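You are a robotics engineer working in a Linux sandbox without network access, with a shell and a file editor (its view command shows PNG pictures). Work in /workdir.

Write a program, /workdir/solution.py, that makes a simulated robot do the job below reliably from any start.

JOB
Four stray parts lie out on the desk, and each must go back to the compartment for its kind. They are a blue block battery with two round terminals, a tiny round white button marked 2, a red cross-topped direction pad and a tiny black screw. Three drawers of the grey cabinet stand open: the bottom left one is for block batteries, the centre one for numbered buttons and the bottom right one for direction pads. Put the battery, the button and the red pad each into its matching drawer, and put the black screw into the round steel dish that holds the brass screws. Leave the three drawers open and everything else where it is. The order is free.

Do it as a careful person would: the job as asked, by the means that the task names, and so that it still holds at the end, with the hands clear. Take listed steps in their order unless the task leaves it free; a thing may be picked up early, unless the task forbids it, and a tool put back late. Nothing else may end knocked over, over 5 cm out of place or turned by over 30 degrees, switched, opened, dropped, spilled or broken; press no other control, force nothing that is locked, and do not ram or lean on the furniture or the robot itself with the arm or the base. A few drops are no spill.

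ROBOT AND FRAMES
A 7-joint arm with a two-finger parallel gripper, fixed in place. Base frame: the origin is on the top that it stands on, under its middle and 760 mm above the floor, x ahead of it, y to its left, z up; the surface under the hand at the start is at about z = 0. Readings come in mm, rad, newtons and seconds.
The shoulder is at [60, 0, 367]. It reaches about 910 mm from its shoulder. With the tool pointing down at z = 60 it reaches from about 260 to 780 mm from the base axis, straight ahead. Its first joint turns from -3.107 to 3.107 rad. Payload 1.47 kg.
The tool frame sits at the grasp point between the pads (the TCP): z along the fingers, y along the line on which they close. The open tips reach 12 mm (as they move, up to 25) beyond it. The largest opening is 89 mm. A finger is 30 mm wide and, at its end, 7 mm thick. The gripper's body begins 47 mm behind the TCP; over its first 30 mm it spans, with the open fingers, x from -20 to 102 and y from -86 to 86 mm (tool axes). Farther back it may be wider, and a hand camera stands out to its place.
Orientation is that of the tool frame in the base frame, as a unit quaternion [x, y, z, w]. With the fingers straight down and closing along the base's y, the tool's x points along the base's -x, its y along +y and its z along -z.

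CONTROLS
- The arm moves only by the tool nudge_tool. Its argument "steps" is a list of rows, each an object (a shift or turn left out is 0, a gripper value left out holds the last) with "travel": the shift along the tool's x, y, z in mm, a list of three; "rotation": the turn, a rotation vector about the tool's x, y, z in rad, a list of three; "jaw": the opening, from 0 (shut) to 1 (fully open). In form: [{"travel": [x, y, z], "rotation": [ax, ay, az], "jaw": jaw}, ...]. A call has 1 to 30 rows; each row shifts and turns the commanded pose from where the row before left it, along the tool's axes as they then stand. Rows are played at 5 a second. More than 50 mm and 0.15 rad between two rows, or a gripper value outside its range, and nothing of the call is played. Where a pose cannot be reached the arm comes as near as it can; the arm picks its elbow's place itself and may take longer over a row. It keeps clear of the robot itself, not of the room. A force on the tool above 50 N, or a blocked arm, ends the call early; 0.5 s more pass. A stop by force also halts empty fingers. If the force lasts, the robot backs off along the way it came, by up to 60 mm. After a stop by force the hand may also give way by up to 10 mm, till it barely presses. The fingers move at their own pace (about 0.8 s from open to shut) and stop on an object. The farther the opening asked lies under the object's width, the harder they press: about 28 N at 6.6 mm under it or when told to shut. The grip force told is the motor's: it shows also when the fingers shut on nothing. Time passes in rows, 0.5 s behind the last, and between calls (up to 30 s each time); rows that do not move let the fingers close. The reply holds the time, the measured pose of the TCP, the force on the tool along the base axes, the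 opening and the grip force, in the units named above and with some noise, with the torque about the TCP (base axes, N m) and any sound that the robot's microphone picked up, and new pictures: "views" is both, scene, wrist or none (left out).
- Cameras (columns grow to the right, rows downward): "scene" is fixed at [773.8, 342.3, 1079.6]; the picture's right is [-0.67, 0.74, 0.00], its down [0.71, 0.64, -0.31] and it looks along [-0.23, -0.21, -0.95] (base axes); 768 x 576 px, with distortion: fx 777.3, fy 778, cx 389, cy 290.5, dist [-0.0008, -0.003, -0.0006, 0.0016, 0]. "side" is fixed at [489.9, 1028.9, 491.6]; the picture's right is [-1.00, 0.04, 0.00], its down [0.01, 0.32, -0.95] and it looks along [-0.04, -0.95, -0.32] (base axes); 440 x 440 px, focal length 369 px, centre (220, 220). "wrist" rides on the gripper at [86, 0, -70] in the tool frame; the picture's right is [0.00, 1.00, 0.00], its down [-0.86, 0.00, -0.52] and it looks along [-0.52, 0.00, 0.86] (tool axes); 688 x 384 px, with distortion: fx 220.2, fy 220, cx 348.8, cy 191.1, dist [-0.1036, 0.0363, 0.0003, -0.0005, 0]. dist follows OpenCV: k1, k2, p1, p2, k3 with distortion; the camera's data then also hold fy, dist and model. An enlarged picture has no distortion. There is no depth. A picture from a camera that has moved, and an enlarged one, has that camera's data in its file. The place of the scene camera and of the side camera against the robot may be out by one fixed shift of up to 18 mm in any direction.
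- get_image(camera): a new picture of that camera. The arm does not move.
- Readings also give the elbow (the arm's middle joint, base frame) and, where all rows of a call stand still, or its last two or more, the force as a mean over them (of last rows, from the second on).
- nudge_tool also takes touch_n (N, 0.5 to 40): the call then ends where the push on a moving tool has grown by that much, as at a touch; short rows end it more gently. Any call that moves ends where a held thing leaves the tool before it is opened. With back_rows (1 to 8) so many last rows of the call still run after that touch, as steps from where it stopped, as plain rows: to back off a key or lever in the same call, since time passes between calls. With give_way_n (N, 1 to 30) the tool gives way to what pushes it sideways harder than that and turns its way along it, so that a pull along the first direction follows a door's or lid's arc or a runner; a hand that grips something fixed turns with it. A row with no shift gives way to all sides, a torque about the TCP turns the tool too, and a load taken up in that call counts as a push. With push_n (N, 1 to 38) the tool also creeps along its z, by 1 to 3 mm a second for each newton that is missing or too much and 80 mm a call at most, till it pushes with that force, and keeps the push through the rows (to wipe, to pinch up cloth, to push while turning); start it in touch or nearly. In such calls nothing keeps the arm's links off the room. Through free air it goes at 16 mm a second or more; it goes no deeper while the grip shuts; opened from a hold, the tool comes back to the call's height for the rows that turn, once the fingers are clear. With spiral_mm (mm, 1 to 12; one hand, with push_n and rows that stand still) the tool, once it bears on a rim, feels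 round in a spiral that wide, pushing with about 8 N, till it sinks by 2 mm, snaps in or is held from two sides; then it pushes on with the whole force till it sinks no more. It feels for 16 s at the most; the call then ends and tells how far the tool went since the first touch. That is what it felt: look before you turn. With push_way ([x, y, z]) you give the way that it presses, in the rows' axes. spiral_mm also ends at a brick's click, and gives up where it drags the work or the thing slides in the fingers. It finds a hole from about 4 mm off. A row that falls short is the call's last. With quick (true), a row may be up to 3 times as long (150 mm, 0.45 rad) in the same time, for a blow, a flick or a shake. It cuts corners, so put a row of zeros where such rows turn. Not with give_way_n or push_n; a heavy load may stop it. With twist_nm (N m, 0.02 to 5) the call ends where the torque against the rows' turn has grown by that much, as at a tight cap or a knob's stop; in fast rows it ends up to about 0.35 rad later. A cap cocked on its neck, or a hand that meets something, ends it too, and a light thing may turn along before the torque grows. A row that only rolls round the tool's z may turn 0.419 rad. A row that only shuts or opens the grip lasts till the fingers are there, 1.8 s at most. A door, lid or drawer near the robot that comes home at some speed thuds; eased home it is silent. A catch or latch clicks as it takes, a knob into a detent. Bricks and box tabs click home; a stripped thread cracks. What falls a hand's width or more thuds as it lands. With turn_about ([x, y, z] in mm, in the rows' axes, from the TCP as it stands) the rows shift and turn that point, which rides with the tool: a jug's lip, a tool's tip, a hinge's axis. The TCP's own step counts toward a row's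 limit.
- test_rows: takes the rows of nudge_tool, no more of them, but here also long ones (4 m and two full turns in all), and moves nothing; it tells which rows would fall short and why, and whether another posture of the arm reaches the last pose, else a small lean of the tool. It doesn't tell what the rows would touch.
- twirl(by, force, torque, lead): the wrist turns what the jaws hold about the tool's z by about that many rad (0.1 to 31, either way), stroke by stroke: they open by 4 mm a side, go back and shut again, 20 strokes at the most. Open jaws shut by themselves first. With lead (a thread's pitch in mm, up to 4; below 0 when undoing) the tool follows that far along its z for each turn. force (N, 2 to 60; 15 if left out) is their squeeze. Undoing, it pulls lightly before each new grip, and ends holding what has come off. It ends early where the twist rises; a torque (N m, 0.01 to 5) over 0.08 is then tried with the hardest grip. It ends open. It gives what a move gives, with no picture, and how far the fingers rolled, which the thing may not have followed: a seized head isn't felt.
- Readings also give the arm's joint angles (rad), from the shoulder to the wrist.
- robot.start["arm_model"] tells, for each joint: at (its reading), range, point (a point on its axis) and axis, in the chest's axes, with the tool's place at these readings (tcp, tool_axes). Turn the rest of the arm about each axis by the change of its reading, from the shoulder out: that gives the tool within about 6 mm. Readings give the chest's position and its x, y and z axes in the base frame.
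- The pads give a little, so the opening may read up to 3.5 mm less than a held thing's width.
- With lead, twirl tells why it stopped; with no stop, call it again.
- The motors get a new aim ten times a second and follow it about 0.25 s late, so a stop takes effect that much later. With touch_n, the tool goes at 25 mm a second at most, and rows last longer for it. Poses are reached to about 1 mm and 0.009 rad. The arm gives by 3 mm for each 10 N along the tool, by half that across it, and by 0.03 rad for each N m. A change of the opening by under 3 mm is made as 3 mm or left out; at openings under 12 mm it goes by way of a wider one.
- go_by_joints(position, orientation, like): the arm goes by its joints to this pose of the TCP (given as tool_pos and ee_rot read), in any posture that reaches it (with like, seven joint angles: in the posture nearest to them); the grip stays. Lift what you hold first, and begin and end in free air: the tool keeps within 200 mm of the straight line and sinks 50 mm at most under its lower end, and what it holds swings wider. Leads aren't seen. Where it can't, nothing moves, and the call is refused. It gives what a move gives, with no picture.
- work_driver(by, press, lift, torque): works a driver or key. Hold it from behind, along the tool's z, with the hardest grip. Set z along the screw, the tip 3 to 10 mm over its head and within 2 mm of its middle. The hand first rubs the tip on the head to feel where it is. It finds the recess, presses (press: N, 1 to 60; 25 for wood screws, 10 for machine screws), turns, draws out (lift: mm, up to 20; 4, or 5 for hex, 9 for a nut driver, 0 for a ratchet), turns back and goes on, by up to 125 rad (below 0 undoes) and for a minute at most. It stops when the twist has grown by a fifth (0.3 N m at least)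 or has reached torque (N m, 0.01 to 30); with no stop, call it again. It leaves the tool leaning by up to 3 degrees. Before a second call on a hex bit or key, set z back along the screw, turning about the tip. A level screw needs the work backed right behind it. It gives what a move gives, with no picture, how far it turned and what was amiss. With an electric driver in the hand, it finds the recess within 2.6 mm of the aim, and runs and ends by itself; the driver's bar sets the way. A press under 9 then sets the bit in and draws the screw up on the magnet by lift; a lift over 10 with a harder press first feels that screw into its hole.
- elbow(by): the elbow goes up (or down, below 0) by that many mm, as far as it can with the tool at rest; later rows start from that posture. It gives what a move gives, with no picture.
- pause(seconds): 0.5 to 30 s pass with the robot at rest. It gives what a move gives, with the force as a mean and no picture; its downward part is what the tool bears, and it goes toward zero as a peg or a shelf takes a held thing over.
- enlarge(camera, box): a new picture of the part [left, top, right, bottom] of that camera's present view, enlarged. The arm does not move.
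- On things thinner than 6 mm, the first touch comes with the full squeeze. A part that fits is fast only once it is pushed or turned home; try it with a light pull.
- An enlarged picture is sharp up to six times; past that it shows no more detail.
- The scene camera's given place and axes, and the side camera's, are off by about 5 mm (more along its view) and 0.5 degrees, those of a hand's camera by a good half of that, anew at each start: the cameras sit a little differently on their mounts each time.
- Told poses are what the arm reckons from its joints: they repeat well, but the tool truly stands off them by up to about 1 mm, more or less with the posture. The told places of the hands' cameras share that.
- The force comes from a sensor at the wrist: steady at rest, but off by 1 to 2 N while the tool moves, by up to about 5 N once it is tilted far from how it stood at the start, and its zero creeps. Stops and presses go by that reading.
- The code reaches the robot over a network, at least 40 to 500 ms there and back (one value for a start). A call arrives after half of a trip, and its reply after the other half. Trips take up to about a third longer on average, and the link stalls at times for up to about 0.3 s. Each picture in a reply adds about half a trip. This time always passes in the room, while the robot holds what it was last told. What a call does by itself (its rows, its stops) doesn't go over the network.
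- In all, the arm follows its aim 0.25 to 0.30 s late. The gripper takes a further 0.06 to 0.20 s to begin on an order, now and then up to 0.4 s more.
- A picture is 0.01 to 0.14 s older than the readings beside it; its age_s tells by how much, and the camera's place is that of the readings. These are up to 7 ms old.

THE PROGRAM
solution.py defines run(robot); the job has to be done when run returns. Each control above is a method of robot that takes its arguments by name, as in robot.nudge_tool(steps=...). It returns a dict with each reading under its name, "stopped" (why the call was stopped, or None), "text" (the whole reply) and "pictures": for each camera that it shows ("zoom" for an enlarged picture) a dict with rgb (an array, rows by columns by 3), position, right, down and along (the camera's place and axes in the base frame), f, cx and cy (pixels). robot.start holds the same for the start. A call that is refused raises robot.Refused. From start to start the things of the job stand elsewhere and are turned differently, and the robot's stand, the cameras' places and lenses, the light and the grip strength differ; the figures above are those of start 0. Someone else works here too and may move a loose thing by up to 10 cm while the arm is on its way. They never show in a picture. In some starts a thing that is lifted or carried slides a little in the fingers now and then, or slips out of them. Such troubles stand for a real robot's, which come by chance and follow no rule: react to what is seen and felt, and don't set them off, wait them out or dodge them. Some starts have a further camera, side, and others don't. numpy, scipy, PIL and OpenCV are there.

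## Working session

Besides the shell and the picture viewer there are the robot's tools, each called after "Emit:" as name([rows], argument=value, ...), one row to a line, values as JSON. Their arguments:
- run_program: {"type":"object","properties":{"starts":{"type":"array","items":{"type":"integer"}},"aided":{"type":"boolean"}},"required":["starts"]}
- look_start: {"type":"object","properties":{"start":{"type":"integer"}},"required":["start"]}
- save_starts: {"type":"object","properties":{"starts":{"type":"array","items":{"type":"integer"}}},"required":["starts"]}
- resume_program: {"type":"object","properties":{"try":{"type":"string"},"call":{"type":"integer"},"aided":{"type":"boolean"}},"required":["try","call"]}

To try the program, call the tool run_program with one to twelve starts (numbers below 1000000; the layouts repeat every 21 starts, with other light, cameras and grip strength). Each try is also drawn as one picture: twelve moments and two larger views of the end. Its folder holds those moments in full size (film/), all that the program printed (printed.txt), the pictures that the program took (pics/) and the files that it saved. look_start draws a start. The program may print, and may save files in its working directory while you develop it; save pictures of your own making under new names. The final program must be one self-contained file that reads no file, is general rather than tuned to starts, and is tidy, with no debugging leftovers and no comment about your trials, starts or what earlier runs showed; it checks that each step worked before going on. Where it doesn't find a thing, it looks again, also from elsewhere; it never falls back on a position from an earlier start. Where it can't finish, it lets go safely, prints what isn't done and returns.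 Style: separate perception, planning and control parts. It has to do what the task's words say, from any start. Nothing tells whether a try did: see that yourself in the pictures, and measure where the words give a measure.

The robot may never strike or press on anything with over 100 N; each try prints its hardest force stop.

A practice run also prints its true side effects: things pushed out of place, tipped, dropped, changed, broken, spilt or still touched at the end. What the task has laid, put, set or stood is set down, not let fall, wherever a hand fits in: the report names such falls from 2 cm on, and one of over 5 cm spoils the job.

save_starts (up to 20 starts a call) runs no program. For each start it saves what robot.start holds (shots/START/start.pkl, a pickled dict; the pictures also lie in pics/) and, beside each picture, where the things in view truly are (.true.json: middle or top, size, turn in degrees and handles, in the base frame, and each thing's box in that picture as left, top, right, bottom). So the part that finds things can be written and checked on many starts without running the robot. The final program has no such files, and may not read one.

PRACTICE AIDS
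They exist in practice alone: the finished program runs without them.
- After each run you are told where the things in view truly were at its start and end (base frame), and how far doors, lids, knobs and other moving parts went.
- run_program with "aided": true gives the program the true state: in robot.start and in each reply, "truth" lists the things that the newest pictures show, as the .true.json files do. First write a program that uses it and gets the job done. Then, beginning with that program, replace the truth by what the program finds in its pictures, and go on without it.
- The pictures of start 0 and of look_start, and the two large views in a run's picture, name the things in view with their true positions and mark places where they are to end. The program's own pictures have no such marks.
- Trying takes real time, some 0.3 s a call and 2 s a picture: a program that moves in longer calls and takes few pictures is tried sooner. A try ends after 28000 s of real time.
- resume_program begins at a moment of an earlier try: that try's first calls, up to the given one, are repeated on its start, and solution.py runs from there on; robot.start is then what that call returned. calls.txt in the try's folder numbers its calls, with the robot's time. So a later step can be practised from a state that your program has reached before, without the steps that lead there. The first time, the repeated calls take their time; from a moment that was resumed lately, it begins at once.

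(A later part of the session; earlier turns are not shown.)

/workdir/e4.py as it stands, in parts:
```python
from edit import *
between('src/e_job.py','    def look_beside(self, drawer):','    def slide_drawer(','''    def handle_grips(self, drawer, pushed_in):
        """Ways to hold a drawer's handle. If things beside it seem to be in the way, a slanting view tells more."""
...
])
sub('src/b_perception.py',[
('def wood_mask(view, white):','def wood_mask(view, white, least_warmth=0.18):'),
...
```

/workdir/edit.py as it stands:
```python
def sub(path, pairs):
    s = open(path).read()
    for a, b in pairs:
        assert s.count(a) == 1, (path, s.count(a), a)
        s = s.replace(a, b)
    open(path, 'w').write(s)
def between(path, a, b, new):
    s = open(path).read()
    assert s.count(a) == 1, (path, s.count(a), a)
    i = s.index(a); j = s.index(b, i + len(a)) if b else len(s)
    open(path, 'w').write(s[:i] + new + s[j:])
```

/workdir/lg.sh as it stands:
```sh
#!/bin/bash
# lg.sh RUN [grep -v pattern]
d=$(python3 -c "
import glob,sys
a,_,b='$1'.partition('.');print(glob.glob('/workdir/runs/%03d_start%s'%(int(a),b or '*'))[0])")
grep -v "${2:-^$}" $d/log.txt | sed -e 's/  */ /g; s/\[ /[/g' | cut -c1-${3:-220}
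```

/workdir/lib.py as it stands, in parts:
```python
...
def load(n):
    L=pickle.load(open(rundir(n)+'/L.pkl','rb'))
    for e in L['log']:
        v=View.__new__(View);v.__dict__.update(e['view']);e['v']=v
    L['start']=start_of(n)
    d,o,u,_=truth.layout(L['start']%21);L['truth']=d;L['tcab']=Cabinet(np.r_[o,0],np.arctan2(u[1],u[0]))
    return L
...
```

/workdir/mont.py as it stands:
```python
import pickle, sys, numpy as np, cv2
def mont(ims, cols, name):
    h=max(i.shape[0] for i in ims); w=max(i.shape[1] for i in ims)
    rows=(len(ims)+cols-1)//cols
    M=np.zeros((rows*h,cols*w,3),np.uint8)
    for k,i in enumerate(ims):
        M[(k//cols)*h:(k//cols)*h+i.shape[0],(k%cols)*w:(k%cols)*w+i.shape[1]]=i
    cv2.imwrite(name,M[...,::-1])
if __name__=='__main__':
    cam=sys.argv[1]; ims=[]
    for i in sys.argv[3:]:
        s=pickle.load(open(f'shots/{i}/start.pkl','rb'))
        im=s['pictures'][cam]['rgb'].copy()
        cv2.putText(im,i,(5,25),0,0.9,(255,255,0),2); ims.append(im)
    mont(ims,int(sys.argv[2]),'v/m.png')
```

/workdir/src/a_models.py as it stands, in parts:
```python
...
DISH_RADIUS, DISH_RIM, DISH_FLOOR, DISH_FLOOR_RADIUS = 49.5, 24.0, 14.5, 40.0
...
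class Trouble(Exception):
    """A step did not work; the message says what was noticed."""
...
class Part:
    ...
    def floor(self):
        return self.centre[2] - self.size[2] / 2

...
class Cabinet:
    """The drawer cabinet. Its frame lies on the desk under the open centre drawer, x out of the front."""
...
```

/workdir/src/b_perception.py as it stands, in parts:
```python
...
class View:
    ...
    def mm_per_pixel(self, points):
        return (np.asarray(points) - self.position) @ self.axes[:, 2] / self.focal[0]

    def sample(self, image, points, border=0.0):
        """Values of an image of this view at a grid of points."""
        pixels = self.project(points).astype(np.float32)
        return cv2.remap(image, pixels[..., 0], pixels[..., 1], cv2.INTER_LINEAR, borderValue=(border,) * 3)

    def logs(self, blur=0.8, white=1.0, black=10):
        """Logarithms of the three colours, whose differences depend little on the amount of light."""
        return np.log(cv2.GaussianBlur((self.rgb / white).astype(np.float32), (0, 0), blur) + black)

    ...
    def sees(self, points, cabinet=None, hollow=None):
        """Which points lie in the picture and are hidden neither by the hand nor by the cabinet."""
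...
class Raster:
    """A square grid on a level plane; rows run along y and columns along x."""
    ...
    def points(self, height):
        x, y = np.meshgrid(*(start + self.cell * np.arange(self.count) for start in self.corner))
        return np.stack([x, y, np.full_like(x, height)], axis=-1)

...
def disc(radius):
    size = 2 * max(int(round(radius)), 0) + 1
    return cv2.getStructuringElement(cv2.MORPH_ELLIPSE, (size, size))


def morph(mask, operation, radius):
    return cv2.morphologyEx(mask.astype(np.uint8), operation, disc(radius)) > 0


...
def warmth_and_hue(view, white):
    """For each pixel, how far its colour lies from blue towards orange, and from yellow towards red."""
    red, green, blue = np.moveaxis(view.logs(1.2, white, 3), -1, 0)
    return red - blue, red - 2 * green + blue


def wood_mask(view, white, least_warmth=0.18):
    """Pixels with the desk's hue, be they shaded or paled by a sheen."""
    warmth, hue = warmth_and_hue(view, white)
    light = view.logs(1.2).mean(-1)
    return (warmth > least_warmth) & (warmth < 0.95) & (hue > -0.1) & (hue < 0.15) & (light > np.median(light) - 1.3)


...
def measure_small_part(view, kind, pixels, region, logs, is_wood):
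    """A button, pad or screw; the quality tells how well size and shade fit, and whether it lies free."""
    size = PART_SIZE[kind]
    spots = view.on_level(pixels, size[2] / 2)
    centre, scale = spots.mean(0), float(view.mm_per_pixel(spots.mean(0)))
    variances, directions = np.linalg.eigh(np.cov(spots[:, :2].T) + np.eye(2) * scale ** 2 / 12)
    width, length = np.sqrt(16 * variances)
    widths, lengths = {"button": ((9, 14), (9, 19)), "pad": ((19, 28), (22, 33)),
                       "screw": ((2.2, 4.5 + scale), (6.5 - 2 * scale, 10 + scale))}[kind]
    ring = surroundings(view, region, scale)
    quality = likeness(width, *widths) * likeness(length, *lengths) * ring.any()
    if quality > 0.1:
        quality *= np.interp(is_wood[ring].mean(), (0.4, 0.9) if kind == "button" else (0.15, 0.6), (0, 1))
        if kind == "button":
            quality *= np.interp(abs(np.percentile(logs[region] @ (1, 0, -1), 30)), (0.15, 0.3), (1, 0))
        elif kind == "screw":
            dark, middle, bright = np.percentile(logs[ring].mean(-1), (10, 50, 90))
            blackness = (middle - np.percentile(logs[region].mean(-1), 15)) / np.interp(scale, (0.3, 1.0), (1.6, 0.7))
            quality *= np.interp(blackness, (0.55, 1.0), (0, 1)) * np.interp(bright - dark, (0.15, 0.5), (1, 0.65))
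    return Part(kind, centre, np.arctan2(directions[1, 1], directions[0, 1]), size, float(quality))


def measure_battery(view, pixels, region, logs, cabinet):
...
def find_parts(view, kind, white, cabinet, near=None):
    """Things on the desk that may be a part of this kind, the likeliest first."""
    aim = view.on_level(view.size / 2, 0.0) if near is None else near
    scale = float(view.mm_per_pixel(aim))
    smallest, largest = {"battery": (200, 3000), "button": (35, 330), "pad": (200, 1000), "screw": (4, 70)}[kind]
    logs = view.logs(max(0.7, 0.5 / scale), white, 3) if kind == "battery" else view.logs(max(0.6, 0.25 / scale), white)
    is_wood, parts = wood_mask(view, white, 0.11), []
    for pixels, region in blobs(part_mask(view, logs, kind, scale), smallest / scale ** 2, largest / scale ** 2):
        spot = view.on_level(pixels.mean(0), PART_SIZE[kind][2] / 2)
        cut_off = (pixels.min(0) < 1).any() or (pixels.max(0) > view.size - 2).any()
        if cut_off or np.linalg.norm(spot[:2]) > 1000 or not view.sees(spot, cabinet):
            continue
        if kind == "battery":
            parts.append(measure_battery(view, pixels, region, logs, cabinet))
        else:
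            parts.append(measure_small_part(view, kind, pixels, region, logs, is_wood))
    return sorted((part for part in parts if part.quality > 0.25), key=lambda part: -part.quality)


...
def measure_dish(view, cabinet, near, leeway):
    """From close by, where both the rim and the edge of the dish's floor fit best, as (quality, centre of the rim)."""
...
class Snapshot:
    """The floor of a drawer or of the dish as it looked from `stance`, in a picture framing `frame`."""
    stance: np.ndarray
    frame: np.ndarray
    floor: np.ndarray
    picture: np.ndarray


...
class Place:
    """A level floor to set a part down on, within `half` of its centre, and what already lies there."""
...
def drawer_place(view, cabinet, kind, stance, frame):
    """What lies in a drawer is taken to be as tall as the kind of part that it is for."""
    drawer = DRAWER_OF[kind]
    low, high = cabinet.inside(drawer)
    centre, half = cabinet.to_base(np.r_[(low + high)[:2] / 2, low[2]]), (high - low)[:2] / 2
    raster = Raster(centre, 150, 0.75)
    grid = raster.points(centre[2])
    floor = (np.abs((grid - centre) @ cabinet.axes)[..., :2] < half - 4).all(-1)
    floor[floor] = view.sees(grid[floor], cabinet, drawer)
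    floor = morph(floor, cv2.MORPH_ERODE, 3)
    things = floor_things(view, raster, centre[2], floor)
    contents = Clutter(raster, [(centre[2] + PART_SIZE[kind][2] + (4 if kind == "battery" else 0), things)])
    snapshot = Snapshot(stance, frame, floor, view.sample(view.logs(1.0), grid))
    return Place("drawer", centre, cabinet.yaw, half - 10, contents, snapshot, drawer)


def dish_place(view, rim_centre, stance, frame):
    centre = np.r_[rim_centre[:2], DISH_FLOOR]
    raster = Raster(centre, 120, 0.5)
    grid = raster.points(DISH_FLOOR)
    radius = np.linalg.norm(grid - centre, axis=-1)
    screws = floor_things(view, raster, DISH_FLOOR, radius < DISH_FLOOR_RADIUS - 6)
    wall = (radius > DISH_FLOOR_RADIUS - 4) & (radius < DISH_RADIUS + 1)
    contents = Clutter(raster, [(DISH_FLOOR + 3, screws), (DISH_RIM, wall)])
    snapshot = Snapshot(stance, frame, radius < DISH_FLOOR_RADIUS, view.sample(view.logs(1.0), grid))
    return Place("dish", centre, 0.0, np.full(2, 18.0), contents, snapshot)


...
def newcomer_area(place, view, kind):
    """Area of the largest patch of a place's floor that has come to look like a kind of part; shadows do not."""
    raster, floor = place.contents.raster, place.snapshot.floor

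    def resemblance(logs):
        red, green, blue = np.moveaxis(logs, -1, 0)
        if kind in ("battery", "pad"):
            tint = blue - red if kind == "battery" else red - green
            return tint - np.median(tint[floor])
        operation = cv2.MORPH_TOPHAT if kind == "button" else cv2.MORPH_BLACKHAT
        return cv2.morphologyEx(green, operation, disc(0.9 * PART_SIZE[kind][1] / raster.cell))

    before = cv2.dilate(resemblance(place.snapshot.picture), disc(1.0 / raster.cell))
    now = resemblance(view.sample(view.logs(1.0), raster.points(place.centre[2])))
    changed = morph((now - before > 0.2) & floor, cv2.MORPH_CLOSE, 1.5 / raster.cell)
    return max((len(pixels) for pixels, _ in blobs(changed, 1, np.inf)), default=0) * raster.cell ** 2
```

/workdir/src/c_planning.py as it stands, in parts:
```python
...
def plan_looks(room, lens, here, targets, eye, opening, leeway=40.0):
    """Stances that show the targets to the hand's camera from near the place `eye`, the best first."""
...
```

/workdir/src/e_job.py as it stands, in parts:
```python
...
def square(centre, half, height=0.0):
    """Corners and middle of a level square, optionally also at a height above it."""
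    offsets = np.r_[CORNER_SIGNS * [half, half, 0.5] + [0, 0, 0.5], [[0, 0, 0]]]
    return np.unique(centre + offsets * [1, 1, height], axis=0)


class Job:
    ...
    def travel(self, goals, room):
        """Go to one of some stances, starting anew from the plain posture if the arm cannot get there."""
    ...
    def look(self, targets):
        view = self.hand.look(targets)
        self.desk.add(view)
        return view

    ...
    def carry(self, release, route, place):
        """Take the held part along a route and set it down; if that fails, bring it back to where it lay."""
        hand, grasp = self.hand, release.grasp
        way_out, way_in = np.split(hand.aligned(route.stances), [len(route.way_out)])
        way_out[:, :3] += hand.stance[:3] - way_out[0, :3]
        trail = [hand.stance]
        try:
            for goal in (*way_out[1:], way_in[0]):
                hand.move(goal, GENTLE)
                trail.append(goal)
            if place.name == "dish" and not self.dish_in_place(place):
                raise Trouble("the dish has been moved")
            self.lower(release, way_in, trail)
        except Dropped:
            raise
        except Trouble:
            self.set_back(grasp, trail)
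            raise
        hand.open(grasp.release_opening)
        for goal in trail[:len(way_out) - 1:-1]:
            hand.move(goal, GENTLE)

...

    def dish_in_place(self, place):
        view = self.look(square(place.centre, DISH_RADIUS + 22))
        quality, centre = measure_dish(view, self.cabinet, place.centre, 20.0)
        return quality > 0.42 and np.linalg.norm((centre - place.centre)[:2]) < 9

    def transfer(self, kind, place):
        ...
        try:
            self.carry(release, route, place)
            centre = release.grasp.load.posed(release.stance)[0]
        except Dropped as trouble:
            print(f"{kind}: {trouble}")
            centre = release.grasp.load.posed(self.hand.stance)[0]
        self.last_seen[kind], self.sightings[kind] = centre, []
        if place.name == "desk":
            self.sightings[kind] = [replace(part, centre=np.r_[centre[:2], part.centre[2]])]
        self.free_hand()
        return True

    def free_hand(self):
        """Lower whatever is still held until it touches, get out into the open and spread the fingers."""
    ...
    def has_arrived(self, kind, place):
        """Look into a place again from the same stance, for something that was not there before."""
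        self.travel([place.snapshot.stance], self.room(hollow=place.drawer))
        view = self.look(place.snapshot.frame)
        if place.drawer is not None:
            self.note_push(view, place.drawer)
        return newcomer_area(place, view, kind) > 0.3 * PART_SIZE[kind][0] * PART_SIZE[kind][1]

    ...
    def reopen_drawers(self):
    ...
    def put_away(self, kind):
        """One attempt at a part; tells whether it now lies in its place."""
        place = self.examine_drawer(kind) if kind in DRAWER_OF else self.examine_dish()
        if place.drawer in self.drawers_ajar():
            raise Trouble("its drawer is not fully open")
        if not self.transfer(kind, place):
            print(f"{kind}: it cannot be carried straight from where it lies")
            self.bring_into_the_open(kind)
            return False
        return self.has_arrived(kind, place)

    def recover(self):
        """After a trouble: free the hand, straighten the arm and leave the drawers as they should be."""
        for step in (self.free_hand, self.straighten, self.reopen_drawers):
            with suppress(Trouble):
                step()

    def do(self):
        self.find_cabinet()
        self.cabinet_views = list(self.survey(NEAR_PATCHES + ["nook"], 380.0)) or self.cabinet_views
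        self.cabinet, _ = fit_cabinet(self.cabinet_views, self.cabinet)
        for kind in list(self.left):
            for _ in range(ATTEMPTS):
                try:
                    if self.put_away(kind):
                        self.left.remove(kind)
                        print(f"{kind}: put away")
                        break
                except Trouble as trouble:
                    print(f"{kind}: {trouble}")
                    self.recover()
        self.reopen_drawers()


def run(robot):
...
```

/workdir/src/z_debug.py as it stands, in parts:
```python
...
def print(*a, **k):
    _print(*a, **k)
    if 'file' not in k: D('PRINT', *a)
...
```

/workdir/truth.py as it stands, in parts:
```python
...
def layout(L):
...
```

View /workdir/v/m.png

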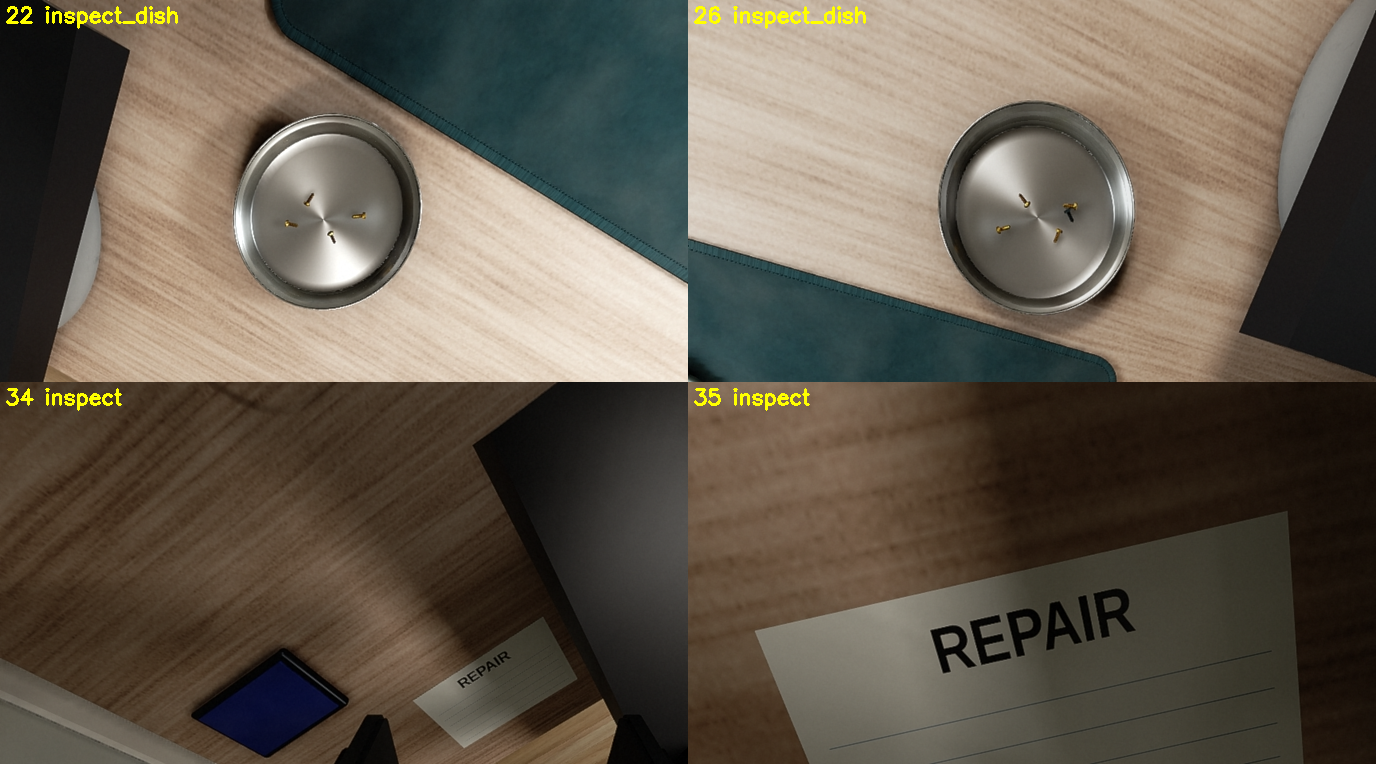

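```bash
cd /workdir && cat truth.py | head -40; ls runs | tr '\n' ' '; cat > t40.py <<'E'
from lib import *
import os
for d in sorted(glob.glob('runs/0*')):
    n=os.path.basename(d)
    if not os.path.exists(d+'/L.pkl'): continue
    key='%d.%s'%(int(n[:3]),n.split('start')[1])
    try: L=load(key)
    except Exception as e: print(n,'skip',e); continue
    tr=[v for k,v in L['truth'].items() if 'screw' in k and 'small' in k]
    for i,e in enumerate(L['log']):
        if e['tag'] not in('inspect','look_again') or not e['cab']: continue
        v=e['v'];cab=Cabinet(*e['cab'])
        try: ps=find_parts(v,'screw',L['white'],cab)
        except Exception as x: continue
        for p in ps:
            sc=float(v.mm_per_pixel(p.centre))
            g=Raster(p.centre,7,0.5).points(0.0); r=np.linalg.norm(g-p.centre*[1,1,0],axis=-1)>5
            w,h=(np.median(v.sample(im,g)[r]) for im in warmth_and_hue(v,L['white']))
            print(key,i,e['tag'][:4],'q %.2f sc %.2f'%(p.quality,sc),p.centre[:2].round(),'warm %.2f hue %.2f'%(w,h), 'true' if any(np.linalg.norm(np.array(t[:2] if not isinstance(t,dict) else t['middle'][:2])-p.centre[:2])<12 for t in tr) else '')
E
python3 - <<'E'
import sys; sys.path.insert(0,'/workdir')
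import truth
d=truth.layout(16)[0]; print({k:v for k,v in list(d.items())[:40]} if isinstance(d,dict) else d)
E
```

```text
import pickle, json, numpy as np, glob
def things(i):
    out=[]
    for f in glob.glob(f'shots/{i}/pics/*.true.json'):
        out+=json.load(open(f))['things']
    return out
def layout(L):
    th=[]
    for i in (L,L+21,L+42):
        th+=things(i)
    d={}
    for t in th:
        p=t.get('centre',t.get('top'))
        if t['name']=='block battery' and p[2]>30: continue
        if t['name']=='face button' and p[2]>30: continue
        d.setdefault(t['name'],t)
    for n,off in (('middle middle',0),('bottom left',116),('bottom right',-116)):
        t=d.get(n+' spares cabinet drawer inside')
        if t:
            a=np.radians(t['yaw']-90); u=np.array([np.cos(a),np.sin(a)]); v=np.array([u[1],-u[0]])
            o=np.array(t['top'][:2])-off*v
            return d,o,u,v
    return d,None,None,None
if __name__=='__main__':
    for L in range(21):
        d,o,u,v=layout(L)
        if o is None: print(L,None); continue
        f=lambda p: (int((np.array(p[:2])-o)@u),int((np.array(p[:2])-o)@v))
        print(L,'o',o.round(),'u',u.round(2),'base',f([0,0]),*[(n[-6:],f(d[n]['centre']),int(d[n]['yaw']-np.degrees(np.arctan2(u[1],u[0])))%180) for n in ('block battery','face button','red direction pad','screw dish') if n in d])
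    al={}
    for L in range(21):
        d,o,u,v=layout(L)
        if o is None: continue
        for n,t in d.items():
            p=t.get('centre',t.get('top'))
            al.setdefault(n,[]).append((int((np.array(p[:2])-o)@u),int((np.array(p[:2])-o)@v),p[2],t.get('size')))
    for n,l in al.items():
        a=np.array([x[:2] for x in l]); print(n,len(l),a.min(0),a.max(0),l[0][2],l[0][3])
003_start0 004_start0 005_start0 006_start0 007_start0 008_start2 009_start0 009_start11 009_start12 009_start17 009_start18 009_start4 010_start11 011_start2 012_start11 012_start12 012_start13 012_start14 013_start13 014_start12 015_start12 016_start12 017_start12 018_start0 018_start11 018_start13 018_start18 019_start14 019_start18 019_start21 019_start4 020_start16 020_start18 020_start21 021_start1 021_start2 021_start3 021_start37 021_start39 021_start5 {'block battery': {'name': 'block battery', 'centre': [258.0, 455.0, 24.0], 'size': [26.0, 18.0, 48.0], 'yaw': 55.0, 'tilt': 0, 'foot_top_z': [0.0, 49.0], 'box': [333, 106, 348, 123]}, 'bottom left spares cabinet drawer inside': {'name': 'bottom left spares cabinet drawer inside', 'top': [472.0, 401.0, 12.0], 'size': [102.0, 145.0], 'yaw': -90.0}, 'face button': {'name': 'face button', 'centre': [203.0, 104.0, 5.0], 'size': [12.0, 12.0, 10.0], 'yaw': -158.0, 'tilt': 0, 'foot_top_z': [0.0, 10.0]}, 'middle middle spares cabinet drawer inside': {'name': 'middle middle spares cabinet drawer inside', 'top': [472.0, 285.0, 89.0], 'size': [102.0, 145.0], 'yaw': -90.0}, 'red direction pad': {'name': 'red direction pad', 'centre': [254.0, 115.0, 4.0], 'size': [25.0, 25.0, 8.0], 'yaw': 170.0, 'tilt': 0, 'foot_top_z': [0.0, 9.0], 'box': [185, 108, 199, 120]}, 'bottom right spares cabinet drawer inside': {'name': 'bottom right spares cabinet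 drawer inside', 'top': [472.0, 169.0, 12.0], 'size': [102.0, 145.0], 'yaw': -90.0}, 'screw dish': {'name': 'screw dish', 'centre': [114.0, -232.0, 12.0], 'size': [100.0, 98.0, 24.0], 'yaw': -15.0, 'tilt': 0, 'foot_top_z': [0.0, 24.0], 'box': [-254, -68, -20, 58]}, 'top left spares cabinet drawer': {'name': 'top left spares cabinet drawer', 'centre': [590.0, 401.0, 184.0], 'handles': [[507.0, 401.0, 201.0]], 'moves': 'slides', 'axis': [-1.0, 0.0, 0.0], 'now': 0.0, 'shut_open': [0.0, 125.0], 'box': [284, 251, 342, 279]}, 'middle middle spares cabinet drawer': {'name': 'middle middle spares cabinet drawer', 'centre': [470.0, 285.0, 107.0], 'handles': [[387.0, 285.0, 124.0]], 'moves': 'slides', 'axis': [-1.0, 0.0, 0.0], 'now': 120.0, 'shut_open': [0.0, 125.0], 'box': [228, 186, 296, 249]}, 'black spare shell': {'name': 'black spare shell', 'centre': [577.0, 230.0, 620.0], 'size': [164.0, 103.0, 19.0], 'yaw': -90.0, 'tilt': 0, 'foot_top_z': [610.0, 629.0]}, 'top middle spares cabinet drawer': {'name': 'top middle spares cabinet drawer', 'centre': [590.0, 285.0, 184.0], 'handles': [[507.0, 285.0, 201.0]], 'moves': 'slides', 'axis': [-1.0, 0.0, 0.0], 'now': 0.0, 'shut_open': [0.0, 125.0], 'box': [247, 219, 308, 242]}, 'middle left spares cabinet drawer': {'name': 'middle left spares cabinet drawer', 'centre': [590.0, 401.0, 107.0], 'handles': [[507.0, 401.0, 124.0]], 'moves': 'slides', 'axis': [-1.0, 0.0, 0.0], 'now': 0.0, 'shut_open': [0.0, 125.0], 'box': [312, 200, 362, 217]}}
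```

```bash
cd /workdir && sed -i "s/tr=\[v for k,v in L\['truth'\].items() if 'screw' in k and 'small' in k\]/tr=[]/" t40.py && python3 t40.py 2>&1 | awk '{k=$1" "$8" "$9; gsub(/[\[\]]/,"",k); print}' | cut -c1-100 > v/scr.txt; wc -l v/scr.txt; awk '$5>0.45' v/scr.txt | awk '{printf "%s | ", $0; if (NR%2==0) print ""}' | head -90
```

```text
155 v/scr.txt
18.0 35 insp q 1.00 sc 0.26 [463. -19.] warm 0.27 hue 0.04  | 18.0 36 look q 1.00 sc 0.14 [463. -20.] warm 0.24 hue 0.05  | 
18.0 40 insp q 0.99 sc 0.27 [458.  -8.] warm 0.26 hue 0.04  | 18.0 41 look q 1.00 sc 0.16 [458. -10.] warm 0.22 hue 0.05  | 
18.11 19 insp q 0.49 sc 0.32 [ 131. -410.] warm 1.48 hue 0.98  | 18.11 23 insp q 1.00 sc 0.27 [  13. -429.] warm 0.30 hue 0.03  | 
18.11 24 look q 1.00 sc 0.14 [  12. -429.] warm 0.25 hue 0.04  | 18.13 36 insp q 1.00 sc 0.23 [394. -89.] warm 0.25 hue 0.05  | 
18.13 37 look q 1.00 sc 0.14 [392. -89.] warm 0.18 hue 0.06  | 18.18 55 insp q 1.00 sc 0.24 [396. -93.] warm 0.24 hue 0.05  | 
18.18 56 look q 1.00 sc 0.14 [397. -92.] warm 0.17 hue 0.05  | 18.18 60 insp q 0.95 sc 0.22 [264.  96.] warm 0.29 hue 0.06  | 
18.18 61 look q 0.94 sc 0.14 [263.  96.] warm 0.31 hue 0.06  | 18.18 63 insp q 0.99 sc 0.21 [259.  92.] warm 0.28 hue 0.07  | 
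18.18 64 look q 0.99 sc 0.14 [258.  93.] warm 0.31 hue 0.06  | 18.18 66 insp q 0.98 sc 0.21 [261.  92.] warm 0.29 hue 0.07  | 
18.18 67 look q 0.97 sc 0.14 [261.  92.] warm 0.30 hue 0.06  | 18.18 69 insp q 0.99 sc 0.22 [263.  90.] warm 0.28 hue 0.07  | 
18.18 70 look q 0.99 sc 0.14 [262.  90.] warm 0.30 hue 0.06  | 18.18 72 insp q 1.00 sc 0.21 [263.  87.] warm 0.28 hue 0.07  | 
18.18 73 look q 1.00 sc 0.14 [263.  88.] warm 0.31 hue 0.06  | 19.14 19 insp q 0.46 sc 0.31 [487. 122.] warm 1.35 hue 0.96  | 
19.14 23 insp q 1.00 sc 0.27 [430. -58.] warm 0.26 hue 0.03  | 19.14 24 look q 1.00 sc 0.14 [432. -56.] warm 0.21 hue 0.03  | 
19.18 66 insp q 1.00 sc 0.24 [395. -93.] warm 0.25 hue 0.05  | 19.18 67 look q 1.00 sc 0.14 [397. -92.] warm 0.17 hue 0.05  | 
19.18 68 insp q 1.00 sc 0.24 [395. -94.] warm 0.24 hue 0.05  | 19.18 69 look q 1.00 sc 0.14 [397. -92.] warm 0.18 hue 0.05  | 
19.4 23 insp q 1.00 sc 0.24 [431.  16.] warm 0.39 hue 0.01  | 19.4 24 look q 0.98 sc 0.14 [432.  17.] warm 0.34 hue 0.02  | 
20.16 27 insp q 1.00 sc 0.23 [341. -36.] warm 0.22 hue 0.05  | 20.16 28 look q 1.00 sc 0.17 [343. -40.] warm 0.15 hue 0.05  | 
20.16 29 insp q 1.00 sc 0.21 [344. -40.] warm 0.22 hue 0.05  | 20.16 30 look q 1.00 sc 0.17 [343. -40.] warm 0.14 hue 0.05  | 
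20.16 31 insp q 1.00 sc 0.21 [344. -39.] warm 0.22 hue 0.05  | 20.16 32 look q 1.00 sc 0.17 [343. -40.] warm 0.14 hue 0.05  | 
20.16 33 insp q 1.00 sc 0.21 [344. -39.] warm 0.22 hue 0.05  | 20.16 34 look q 1.00 sc 0.17 [343. -40.] warm 0.14 hue 0.05  | 
20.16 36 insp q 1.00 sc 0.25 [341. -36.] warm 0.22 hue 0.05  | 20.16 37 look q 1.00 sc 0.17 [342. -40.] warm 0.15 hue 0.05  | 
20.16 38 insp q 1.00 sc 0.21 [344. -39.] warm 0.22 hue 0.05  | 20.16 39 look q 1.00 sc 0.17 [343. -40.] warm 0.14 hue 0.05  | 
20.16 40 insp q 1.00 sc 0.21 [344. -40.] warm 0.22 hue 0.05  | 20.16 41 look q 1.00 sc 0.17 [343. -40.] warm 0.14 hue 0.05  | 
20.16 42 insp q 1.00 sc 0.21 [344. -40.] warm 0.22 hue 0.05  | 20.16 43 look q 1.00 sc 0.17 [343. -40.] warm 0.14 hue 0.05  | 
20.16 45 insp q 1.00 sc 0.25 [341. -36.] warm 0.22 hue 0.05  | 20.16 46 look q 1.00 sc 0.17 [342. -40.] warm 0.14 hue 0.05  | 
20.16 47 insp q 1.00 sc 0.21 [344. -39.] warm 0.22 hue 0.05  | 20.16 48 look q 1.00 sc 0.17 [342. -40.] warm 0.14 hue 0.05  | 
20.16 49 insp q 1.00 sc 0.23 [344. -39.] warm 0.22 hue 0.05  | 20.16 50 look q 1.00 sc 0.17 [343. -40.] warm 0.14 hue 0.05  | 
20.16 51 insp q 1.00 sc 0.21 [344. -40.] warm 0.22 hue 0.05  | 20.16 52 look q 1.00 sc 0.17 [343. -40.] warm 0.14 hue 0.05  | 
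20.16 54 insp q 1.00 sc 0.23 [341. -36.] warm 0.22 hue 0.04  | 20.16 55 look q 1.00 sc 0.17 [342. -40.] warm 0.14 hue 0.05  | 
20.16 56 insp q 1.00 sc 0.21 [344. -39.] warm 0.22 hue 0.05  | 20.16 57 look q 1.00 sc 0.17 [342. -40.] warm 0.14 hue 0.05  | 
20.16 58 insp q 1.00 sc 0.22 [344. -39.] warm 0.22 hue 0.05  | 20.16 59 look q 1.00 sc 0.17 [343. -40.] warm 0.14 hue 0.05  | 
20.16 60 insp q 1.00 sc 0.22 [344. -39.] warm 0.22 hue 0.05  | 20.16 61 look q 1.00 sc 0.17 [343. -40.] warm 0.14 hue 0.05  | 
20.16 63 insp q 1.00 sc 0.21 [344. -39.] warm 0.22 hue 0.05  | 20.16 64 look q 1.00 sc 0.17 [343. -40.] warm 0.14 hue 0.05  | 
20.16 65 insp q 1.00 sc 0.22 [344. -39.] warm 0.23 hue 0.05  | 20.16 66 look q 1.00 sc 0.17 [343. -40.] warm 0.14 hue 0.05  | 
20.16 67 insp q 1.00 sc 0.21 [344. -39.] warm 0.22 hue 0.05  | 20.16 68 look q 1.00 sc 0.17 [343. -40.] warm 0.14 hue 0.05  | 
20.16 69 insp q 1.00 sc 0.21 [344. -39.] warm 0.22 hue 0.05  | 20.16 70 look q 1.00 sc 0.17 [343. -40.] warm 0.14 hue 0.05  | 
20.16 72 insp q 1.00 sc 0.24 [341. -36.] warm 0.22 hue 0.04  | 20.16 73 look q 1.00 sc 0.17 [342. -40.] warm 0.15 hue 0.05  | 
20.16 74 insp q 1.00 sc 0.22 [344. -39.] warm 0.22 hue 0.05  | 20.16 75 look q 1.00 sc 0.17 [343. -40.] warm 0.14 hue 0.05  | 
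20.16 76 insp q 1.00 sc 0.21 [344. -39.] warm 0.22 hue 0.05  | 20.16 77 look q 1.00 sc 0.17 [343. -40.] warm 0.15 hue 0.05  | 
20.16 78 insp q 1.00 sc 0.21 [344. -39.] warm 0.22 hue 0.05  | 20.16 79 look q 1.00 sc 0.17 [343. -40.] warm 0.14 hue 0.05  | 
20.18 54 insp q 1.00 sc 0.24 [395. -94.] warm 0.24 hue 0.05  | 20.18 55 look q 1.00 sc 0.14 [397. -92.] warm 0.18 hue 0.05  | 
20.21 25 insp q 1.00 sc 1.05 [461. -19.] warm 0.13 hue 0.07  | 20.21 25 insp q 0.68 sc 1.21 [232. 241.] warm 0.26 hue 0.01  | 
20.21 25 insp q 0.62 sc 1.26 [224. 202.] warm 0.27 hue 0.00  | 20.21 31 insp q 1.00 sc 0.27 [463. -18.] warm 0.26 hue 0.05  | 
20.21 32 look q 1.00 sc 0.14 [463. -19.] warm 0.23 hue 0.06  | 21.1 25 insp q 1.00 sc 0.99 [426. -56.] warm 0.24 hue 0.05  | 
21.1 31 insp q 1.00 sc 0.27 [426. -56.] warm 0.28 hue 0.05  | 21.1 32 look q 1.00 sc 0.14 [426. -57.] warm 0.23 hue 0.06  | 
21.2 24 insp q 0.50 sc 0.29 [458. 179.] warm 1.36 hue 1.10  | 21.2 28 insp q 1.00 sc 0.27 [393. -24.] warm 0.27 hue 0.04  | 
21.2 29 look q 1.00 sc 0.14 [396. -23.] warm 0.24 hue 0.05  | 21.3 23 insp q 1.00 sc 0.27 [394. -23.] warm 0.26 hue 0.03  | 
21.3 24 look q 1.00 sc 0.14 [396. -22.] warm 0.23 hue 0.04  | 21.37 23 insp q 1.00 sc 0.24 [342. -34.] warm 0.19 hue 0.04  | 
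21.37 24 look q 1.00 sc 0.17 [343. -33.] warm 0.11 hue 0.05  | 21.37 34 insp q 0.65 sc 0.82 [  9. 269.] warm 0.16 hue -0.10  | 
21.37 34 insp q 0.55 sc 0.57 [137. 204.] warm 0.42 hue 0.01  | 21.37 34 insp q 0.52 sc 0.82 [ 10. 282.] warm 0.15 hue -0.08  | 
21.37 35 insp q 0.53 sc 0.24 [  7. 271.] warm 0.15 hue -0.08  | 21.37 36 insp q 0.49 sc 0.23 [  7. 271.] warm 0.15 hue -0.08  | 
21.37 37 insp q 0.65 sc 1.44 [-198.  191.] warm 0.44 hue -0.05  | 21.37 44 insp q 0.64 sc 0.83 [  9. 269.] warm 0.17 hue -0.09  | 
21.37 45 insp q 0.53 sc 0.22 [  7. 271.] warm 0.15 hue -0.08  | 21.37 47 insp q 0.58 sc 0.27 [  6. 267.] warm 0.13 hue -0.07  | 
21.37 48 insp q 0.58 sc 0.26 [  6. 267.] warm 0.13 hue -0.07  | 21.37 50 insp q 0.56 sc 0.27 [  6. 267.] warm 0.12 hue -0.07  | 
21.37 51 insp q 0.60 sc 0.24 [  6. 267.] warm 0.14 hue -0.07  | 21.37 53 insp q 0.59 sc 0.27 [  6. 267.] warm 0.13 hue -0.07  | 
21.37 54 insp q 0.54 sc 0.25 [  6. 267.] warm 0.13 hue -0.07  | 21.37 56 insp q 0.56 sc 0.25 [  6. 267.] warm 0.14 hue -0.07  | 
21.37 57 insp q 0.53 sc 0.24 [  6. 267.] warm 0.13 hue -0.07  | 21.39 34 insp q 0.50 sc 0.25 [275. 164.] warm 0.18 hue -0.05  | 
21.39 35 insp q 0.99 sc 0.52 [275. 163.] warm 0.19 hue -0.05  | 21.39 36 insp q 1.00 sc 0.24 [393. -90.] warm 0.24 hue 0.04  | 
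21.39 37 look q 1.00 sc 0.14 [391. -91.] warm 0.17 hue 0.05  | 21.5 40 insp q 1.00 sc 0.26 [459. -21.] warm 0.32 hue 0.03  | 
21.5 41 look q 1.00 sc 0.14 [460. -22.] warm 0.28 hue 0.04  | 
```

```bash
cd /workdir && python3 lib.py 21.39 34 35 && cp v/m.png v/m1.png && python3 lib.py 21.37 24 25 && python3 -c "
import cv2,numpy as np
a=cv2.imread('v/m1.png');b=cv2.imread('v/m.png');cv2.imwrite('v/m.png',np.vstack([a,b]))"; ./lg.sh 21.39 '^    #' | sed -n '/LOOK 33/,/LOOK 38/p' | cut -c1-200
```

```text
LOOK 33 inspect_dish f 388 eye [401. 206. 241.] [-44. -3. 8.]
 measure_dish [0.76, [278.4 186.1 24. ]] 0.1s
 brass_area 78.50 0.0s
LOOK 34 inspect f 644 eye [413. 199. 195.] [-54. -1. 4.]
 find_parts [Part(screw [274.8 163.8] yaw 88 h 4 q 0.50)] 0.1s
LOOK 35 inspect f 310 eye [413. 199. 195.] [-54. -1. 4.]
 find_parts [Part(screw [274.9 163.4] yaw 85 h 4 q 1.00), Part(screw [290.3 191.2] yaw 127 h 4 q 0.40)] 0.1s
LOOK 36 inspect f 689 eye [125. 322. 193.] [-77. -0. -0.]
 find_parts [Part(screw [392.6 -89.6] yaw 5 h 4 q 1.00)] 0.0s
 plan_transfer [Rel(b19 o0 w 4 gtilt 0 gcost 0 at [405. 207. 24.] [-10. -0. -0.] drop 7 h 7 sink 3 cost 6), Route([[198, 274, 121], [123, 310, 145], [129, 321, 90]]), Route([[129, 321, 25], [129, 321,
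LOOK 37 look_again f 1301 eye [73. 255. 163.] [5. 0. 0.]
 find_parts [Part(screw [391.4 -91.2] yaw 4 h 4 q 1.00)] 0.1s
 look_again Part(screw [391.4 -91.2] yaw 4 h 4 q 1.00) 0.1s
LOOK 38 dish_in_place f 340 eye [493. 192. 169.] [125. -0. -0.]
```

View /workdir/v/m.png

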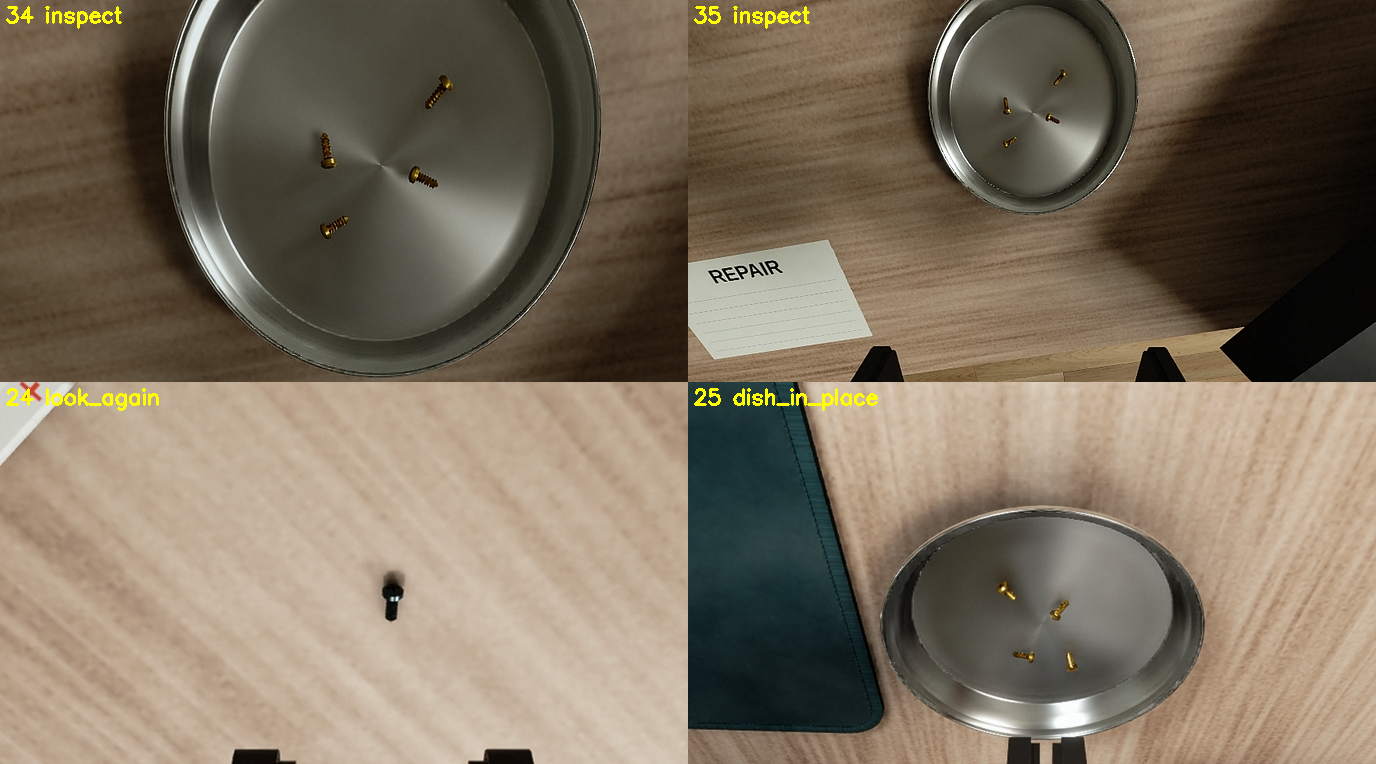

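```bash
cd /workdir && python3 - <<'E'
from edit import *
sub('src/b_perception.py',[
("""            quality *= np.interp(blackness, (0.55, 1.0), (0, 1)) * np.interp(bright - dark, (0.15, 0.5), (1, 0.65))
""","""            quality *= np.interp(blackness, (0.55, 1.0), (0, 1)) * np.interp(bright - dark, (0.15, 0.5), (1, 0.65))
            # Print on yellowed paper is as black as a screw, but the paper lacks the wood's red.
            quality *= np.interp(np.median(logs[ring] @ (1, -2, 1)), (-0.06, -0.015), (0.5, 1))
"""),
("wood_mask(view, white, 0.11), []","wood_mask(view, white, 0.08), []"),
("""    floor: np.ndarray
    picture: np.ndarray
""","""    floor: np.ndarray
    view: View
"""),
("""    snapshot = Snapshot(stance, frame, floor, view.sample(view.logs(1.0), grid))
    return Place("drawer", centre, cabinet.yaw, half - 10, contents, snapshot, drawer)
""","""    return Place("drawer", centre, cabinet.yaw, half - 10, contents, Snapshot(stance, frame, floor, view), drawer)
"""),
("""    snapshot = Snapshot(stance, frame, radius < DISH_FLOOR_RADIUS, view.sample(view.logs(1.0), grid))
""","""    snapshot = Snapshot(stance, frame, radius < DISH_FLOOR_RADIUS, view)
"""),
("""    raster, floor = place.contents.raster, place.snapshot.floor

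    def resemblance(logs):
        red, green, blue = np.moveaxis(logs, -1, 0)
""","""    raster, floor = place.contents.raster, place.snapshot.floor
    grid = raster.points(place.centre[2])

    def resemblance(picture):
        red, green, blue = np.moveaxis(picture.sample(picture.logs(1.0), grid), -1, 0)
"""),
("""    before = cv2.dilate(resemblance(place.snapshot.picture), disc(1.0 / raster.cell))
    now = resemblance(view.sample(view.logs(1.0), raster.points(place.centre[2])))
    changed = morph((now - before > 0.2) & floor, cv2.MORPH_CLOSE, 1.5 / raster.cell)
""","""    before = cv2.dilate(resemblance(place.snapshot.view), disc(1.0 / raster.cell))
    changed = morph((resemblance(view) - before > 0.2) & floor & view.sees(grid), cv2.MORPH_CLOSE, 1.5 / raster.cell)
"""),
('''"""The floor of a drawer or of the dish as it looked from `stance`, in a picture framing `frame`."""''','''"""A view of a drawer or of the dish, taken from `stance` and framing `frame`, with the cells of its floor."""'''),
])
sub('src/e_job.py',[
("""            if place.name == "dish" and not self.dish_in_place(place):
                raise Trouble("the dish has been moved")
""","""            if place.name == "dish":
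                self.confirm_dish(place)
"""),
("""    def dish_in_place(self, place):
        view = self.look(square(place.centre, DISH_RADIUS + 22))
        quality, centre = measure_dish(view, self.cabinet, place.centre, 20.0)
        return quality > 0.42 and np.linalg.norm((centre - place.centre)[:2]) < 9
""","""    def confirm_dish(self, place):
        \"\"\"From over the dish, make sure that it is still there, and keep the picture to compare with afterwards.\"\"\"
        view = self.look(place.snapshot.frame)
        quality, centre = measure_dish(view, self.cabinet, place.centre, 20.0)
        if quality < 0.42 or np.linalg.norm((centre - place.centre)[:2]) > 9:
            raise Trouble("the dish is not where it was")
        place.snapshot = replace(place.snapshot, stance=self.hand.stance, view=view)
"""),
("""            self.sightings[kind] = [replace(part, centre=np.r_[centre[:2], part.centre[2]])]
        self.free_hand()
        return True
""","""            self.sightings[kind] = [replace(part, centre=np.r_[centre[:2], part.centre[2]])]
        return True
"""),
("""        \"\"\"Look into a place again from the same stance, for something that was not there before.\"\"\"
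        self.travel([place.snapshot.stance], self.room(hollow=place.drawer))
        view = self.look(place.snapshot.frame)
""","""        \"\"\"Look into a place again, if possible from the same stance, for something that was not there before.\"\"\"
        hand, before = self.hand, place.snapshot
        if np.linalg.norm(hand.stance[:3] - before.stance[:3]) > 3:
            self.free_hand()
            room = self.room(hollow=place.drawer)
            nearby = plan_looks(room, hand.lens, before.stance, place.centre[None], before.view.position, hand.opening)
            self.travel([before.stance, *nearby], room)
        view = self.look(before.frame)
"""),
("""        \"\"\"One attempt at a part; tells whether it now lies in its place.\"\"\"
""","""        \"\"\"One attempt at a part; tells whether it now lies in its place.\"\"\"
        self.free_hand()
"""),
("""                    self.recover()
        self.reopen_drawers()
""","""                    self.recover()
        self.free_hand()
        self.reopen_drawers()
"""),
])
E
./lg.sh 21.5 | sed -n '/front_view\|LOOK 1[0-9] look_into/,$p' | sed -n '1,/battery: put/p' | cut -c1-230 | grep -v '^ *#.* nudge [0-9]* \[' | head -90
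```

```text
LOOK 13 look_into f 414 eye [36. -109. 285.] [384. 3. 9.]
 measure_push 0.00 0.1s
 fit_cabinet [Cab([779.1 115.5] 135.08), 0.75] 0.3s
LOOK 14 inspect f 465 eye [218. -81. 212.] [384. -0. 3.]
 find_parts [Part(battery [682.1 331.8] yaw 119 h 45 q 1.00)] 0.2s
 plan_transfer None 6.5s
PRINT battery: it cannot be carried straight from where it lies
LOOK 15 inspect f 476 eye [218. -81. 218.] [384. 0. 2.]
 find_parts [Part(battery [682. 332.] yaw 120 h 45 q 1.00)] 0.1s
 plan_transfer [Rel(b19 o0 w 26 gtilt 5 gcost 0 at [230. -30. 23.] [-45. 0. 5.] drop 14 h 0 sink 4 cost 0), Route([[248, -6, 141], [224, -75, 152], [223, -78, 117]]), Route([[222, -84, 52], [222, -84, 84], [229, -29, 84]
LOOK 16 look_again f 567 eye [203. -153. 197.] [390. -0. 5.]
 find_parts [Part(battery [682.7 332.6] yaw 120 h 45 q 1.00)] 0.2s
 look_again Part(battery [682.7 332.6] yaw 120 h 45 q 1.00) 0.2s
 #50 nudge 10 4.0 [221.9 -83.7 58.4] w 42.1 F [0.1 -0.6 -0.2] q [0.4 1.1 0.2 1.1 -0.2 0.8 0.1] 
 #51 nudge 7 2.5 [221.9 -84.1 53.3] w 42.1 F [0.2 -0.5 0.1] q [0.4 1.2 0.2 1.1 -0.2 0.8 0.1] 
 #55 nudge 6 3.5 [228.9 -29.4 53.1] w 26.5 F [0.4 -0.7 0.2] q [0.1 1. 0.4 1.4 -0.4 0.8 -0.9] stopped in row 6: the force on the tool changed by as much as was asked; the commanded pos 
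LOOK 17 look_into f 400 eye [36. -112. 280.] [379. -2. 9.]
 measure_push 0.00 0.1s
 fit_cabinet [Cab([778.8 116. ] 134.97), 0.77] 0.3s
LOOK 18 inspect f 469 eye [231. -25. 215.] [383. 0. 3.]
 find_parts [Part(battery [634.9 300.3] yaw 179 h 45 q 1.00)] 0.2s
 #70 go_by 0 [340.3 220.5 389.9] w 88.9 F [0.4 -0.4 -0.1] q [0.7 -0.3 -0.1 2.2 -0. 1.3 0. ] 
 straighten None 0.7s
 plan_transfer [Rel(b11 o0 w 18 gtilt -50 gcost 16 at [53. -101. 59.] [5. 3. -54.] drop 38 h 23 sink 15 cost 49), Route([[340, 221, 390], [273, 11, 116], [273, 11, 104]]), Route([[238, -23, 62], [238, -23, 94], [113, -10
LOOK 19 look_again f 884 eye [354. 89. 86.] [179. -0. -50.]
 find_parts [Part(battery [638.9 302.7] yaw 178 h 45 q 1.00)] 0.1s
 look_again Part(battery [638.9 302.7] yaw 178 h 45 q 1.00) 0.2s
 #80 nudge 10 4.0 [239.9 -22.5 66.2] w 33.5 F [0. -0.5 0.3] q [0.5 0.8 0.1 1.8 -2.1 0.5 -0.7] 
 #81 nudge 6 2.5 [237. -25. 62.9] w 33.5 F [0.1 -0.1 -0.2] q [0.5 0.8 0.1 1.8 -2.1 0.5 -0.6] 
 #85 nudge 9 3.5 [62.3 -102.6 158.7] w 17.6 F [0. -0.2 -0.6] q [0.5 1.3 0.1 0.8 -1.2 1.1 -1.4] 
 #86 nudge 11 3.5 [63. -102.7 98.3] w 17.6 F [0. -0.4 0. ] q [0.5 1.4 0.1 0.6 -1.2 1.1 -1.4] 
 #87 nudge 16 2.5 [63.5 -101.7 84.5] w 17.6 F [0.4 -0.3 -0.4] q [0.5 1.5 0.1 0.6 -1.2 1.1 -1.4] stopped in row 15: the force on the tool changed by as much as was asked; the commanded po 
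LOOK 20 has_arrived f 399 eye [36. -111. 280.] [19. -2. 9.]
 measure_push -5.00 0.1s
 newcomer_area 615.38 0.0s
PRINT battery: put away
```

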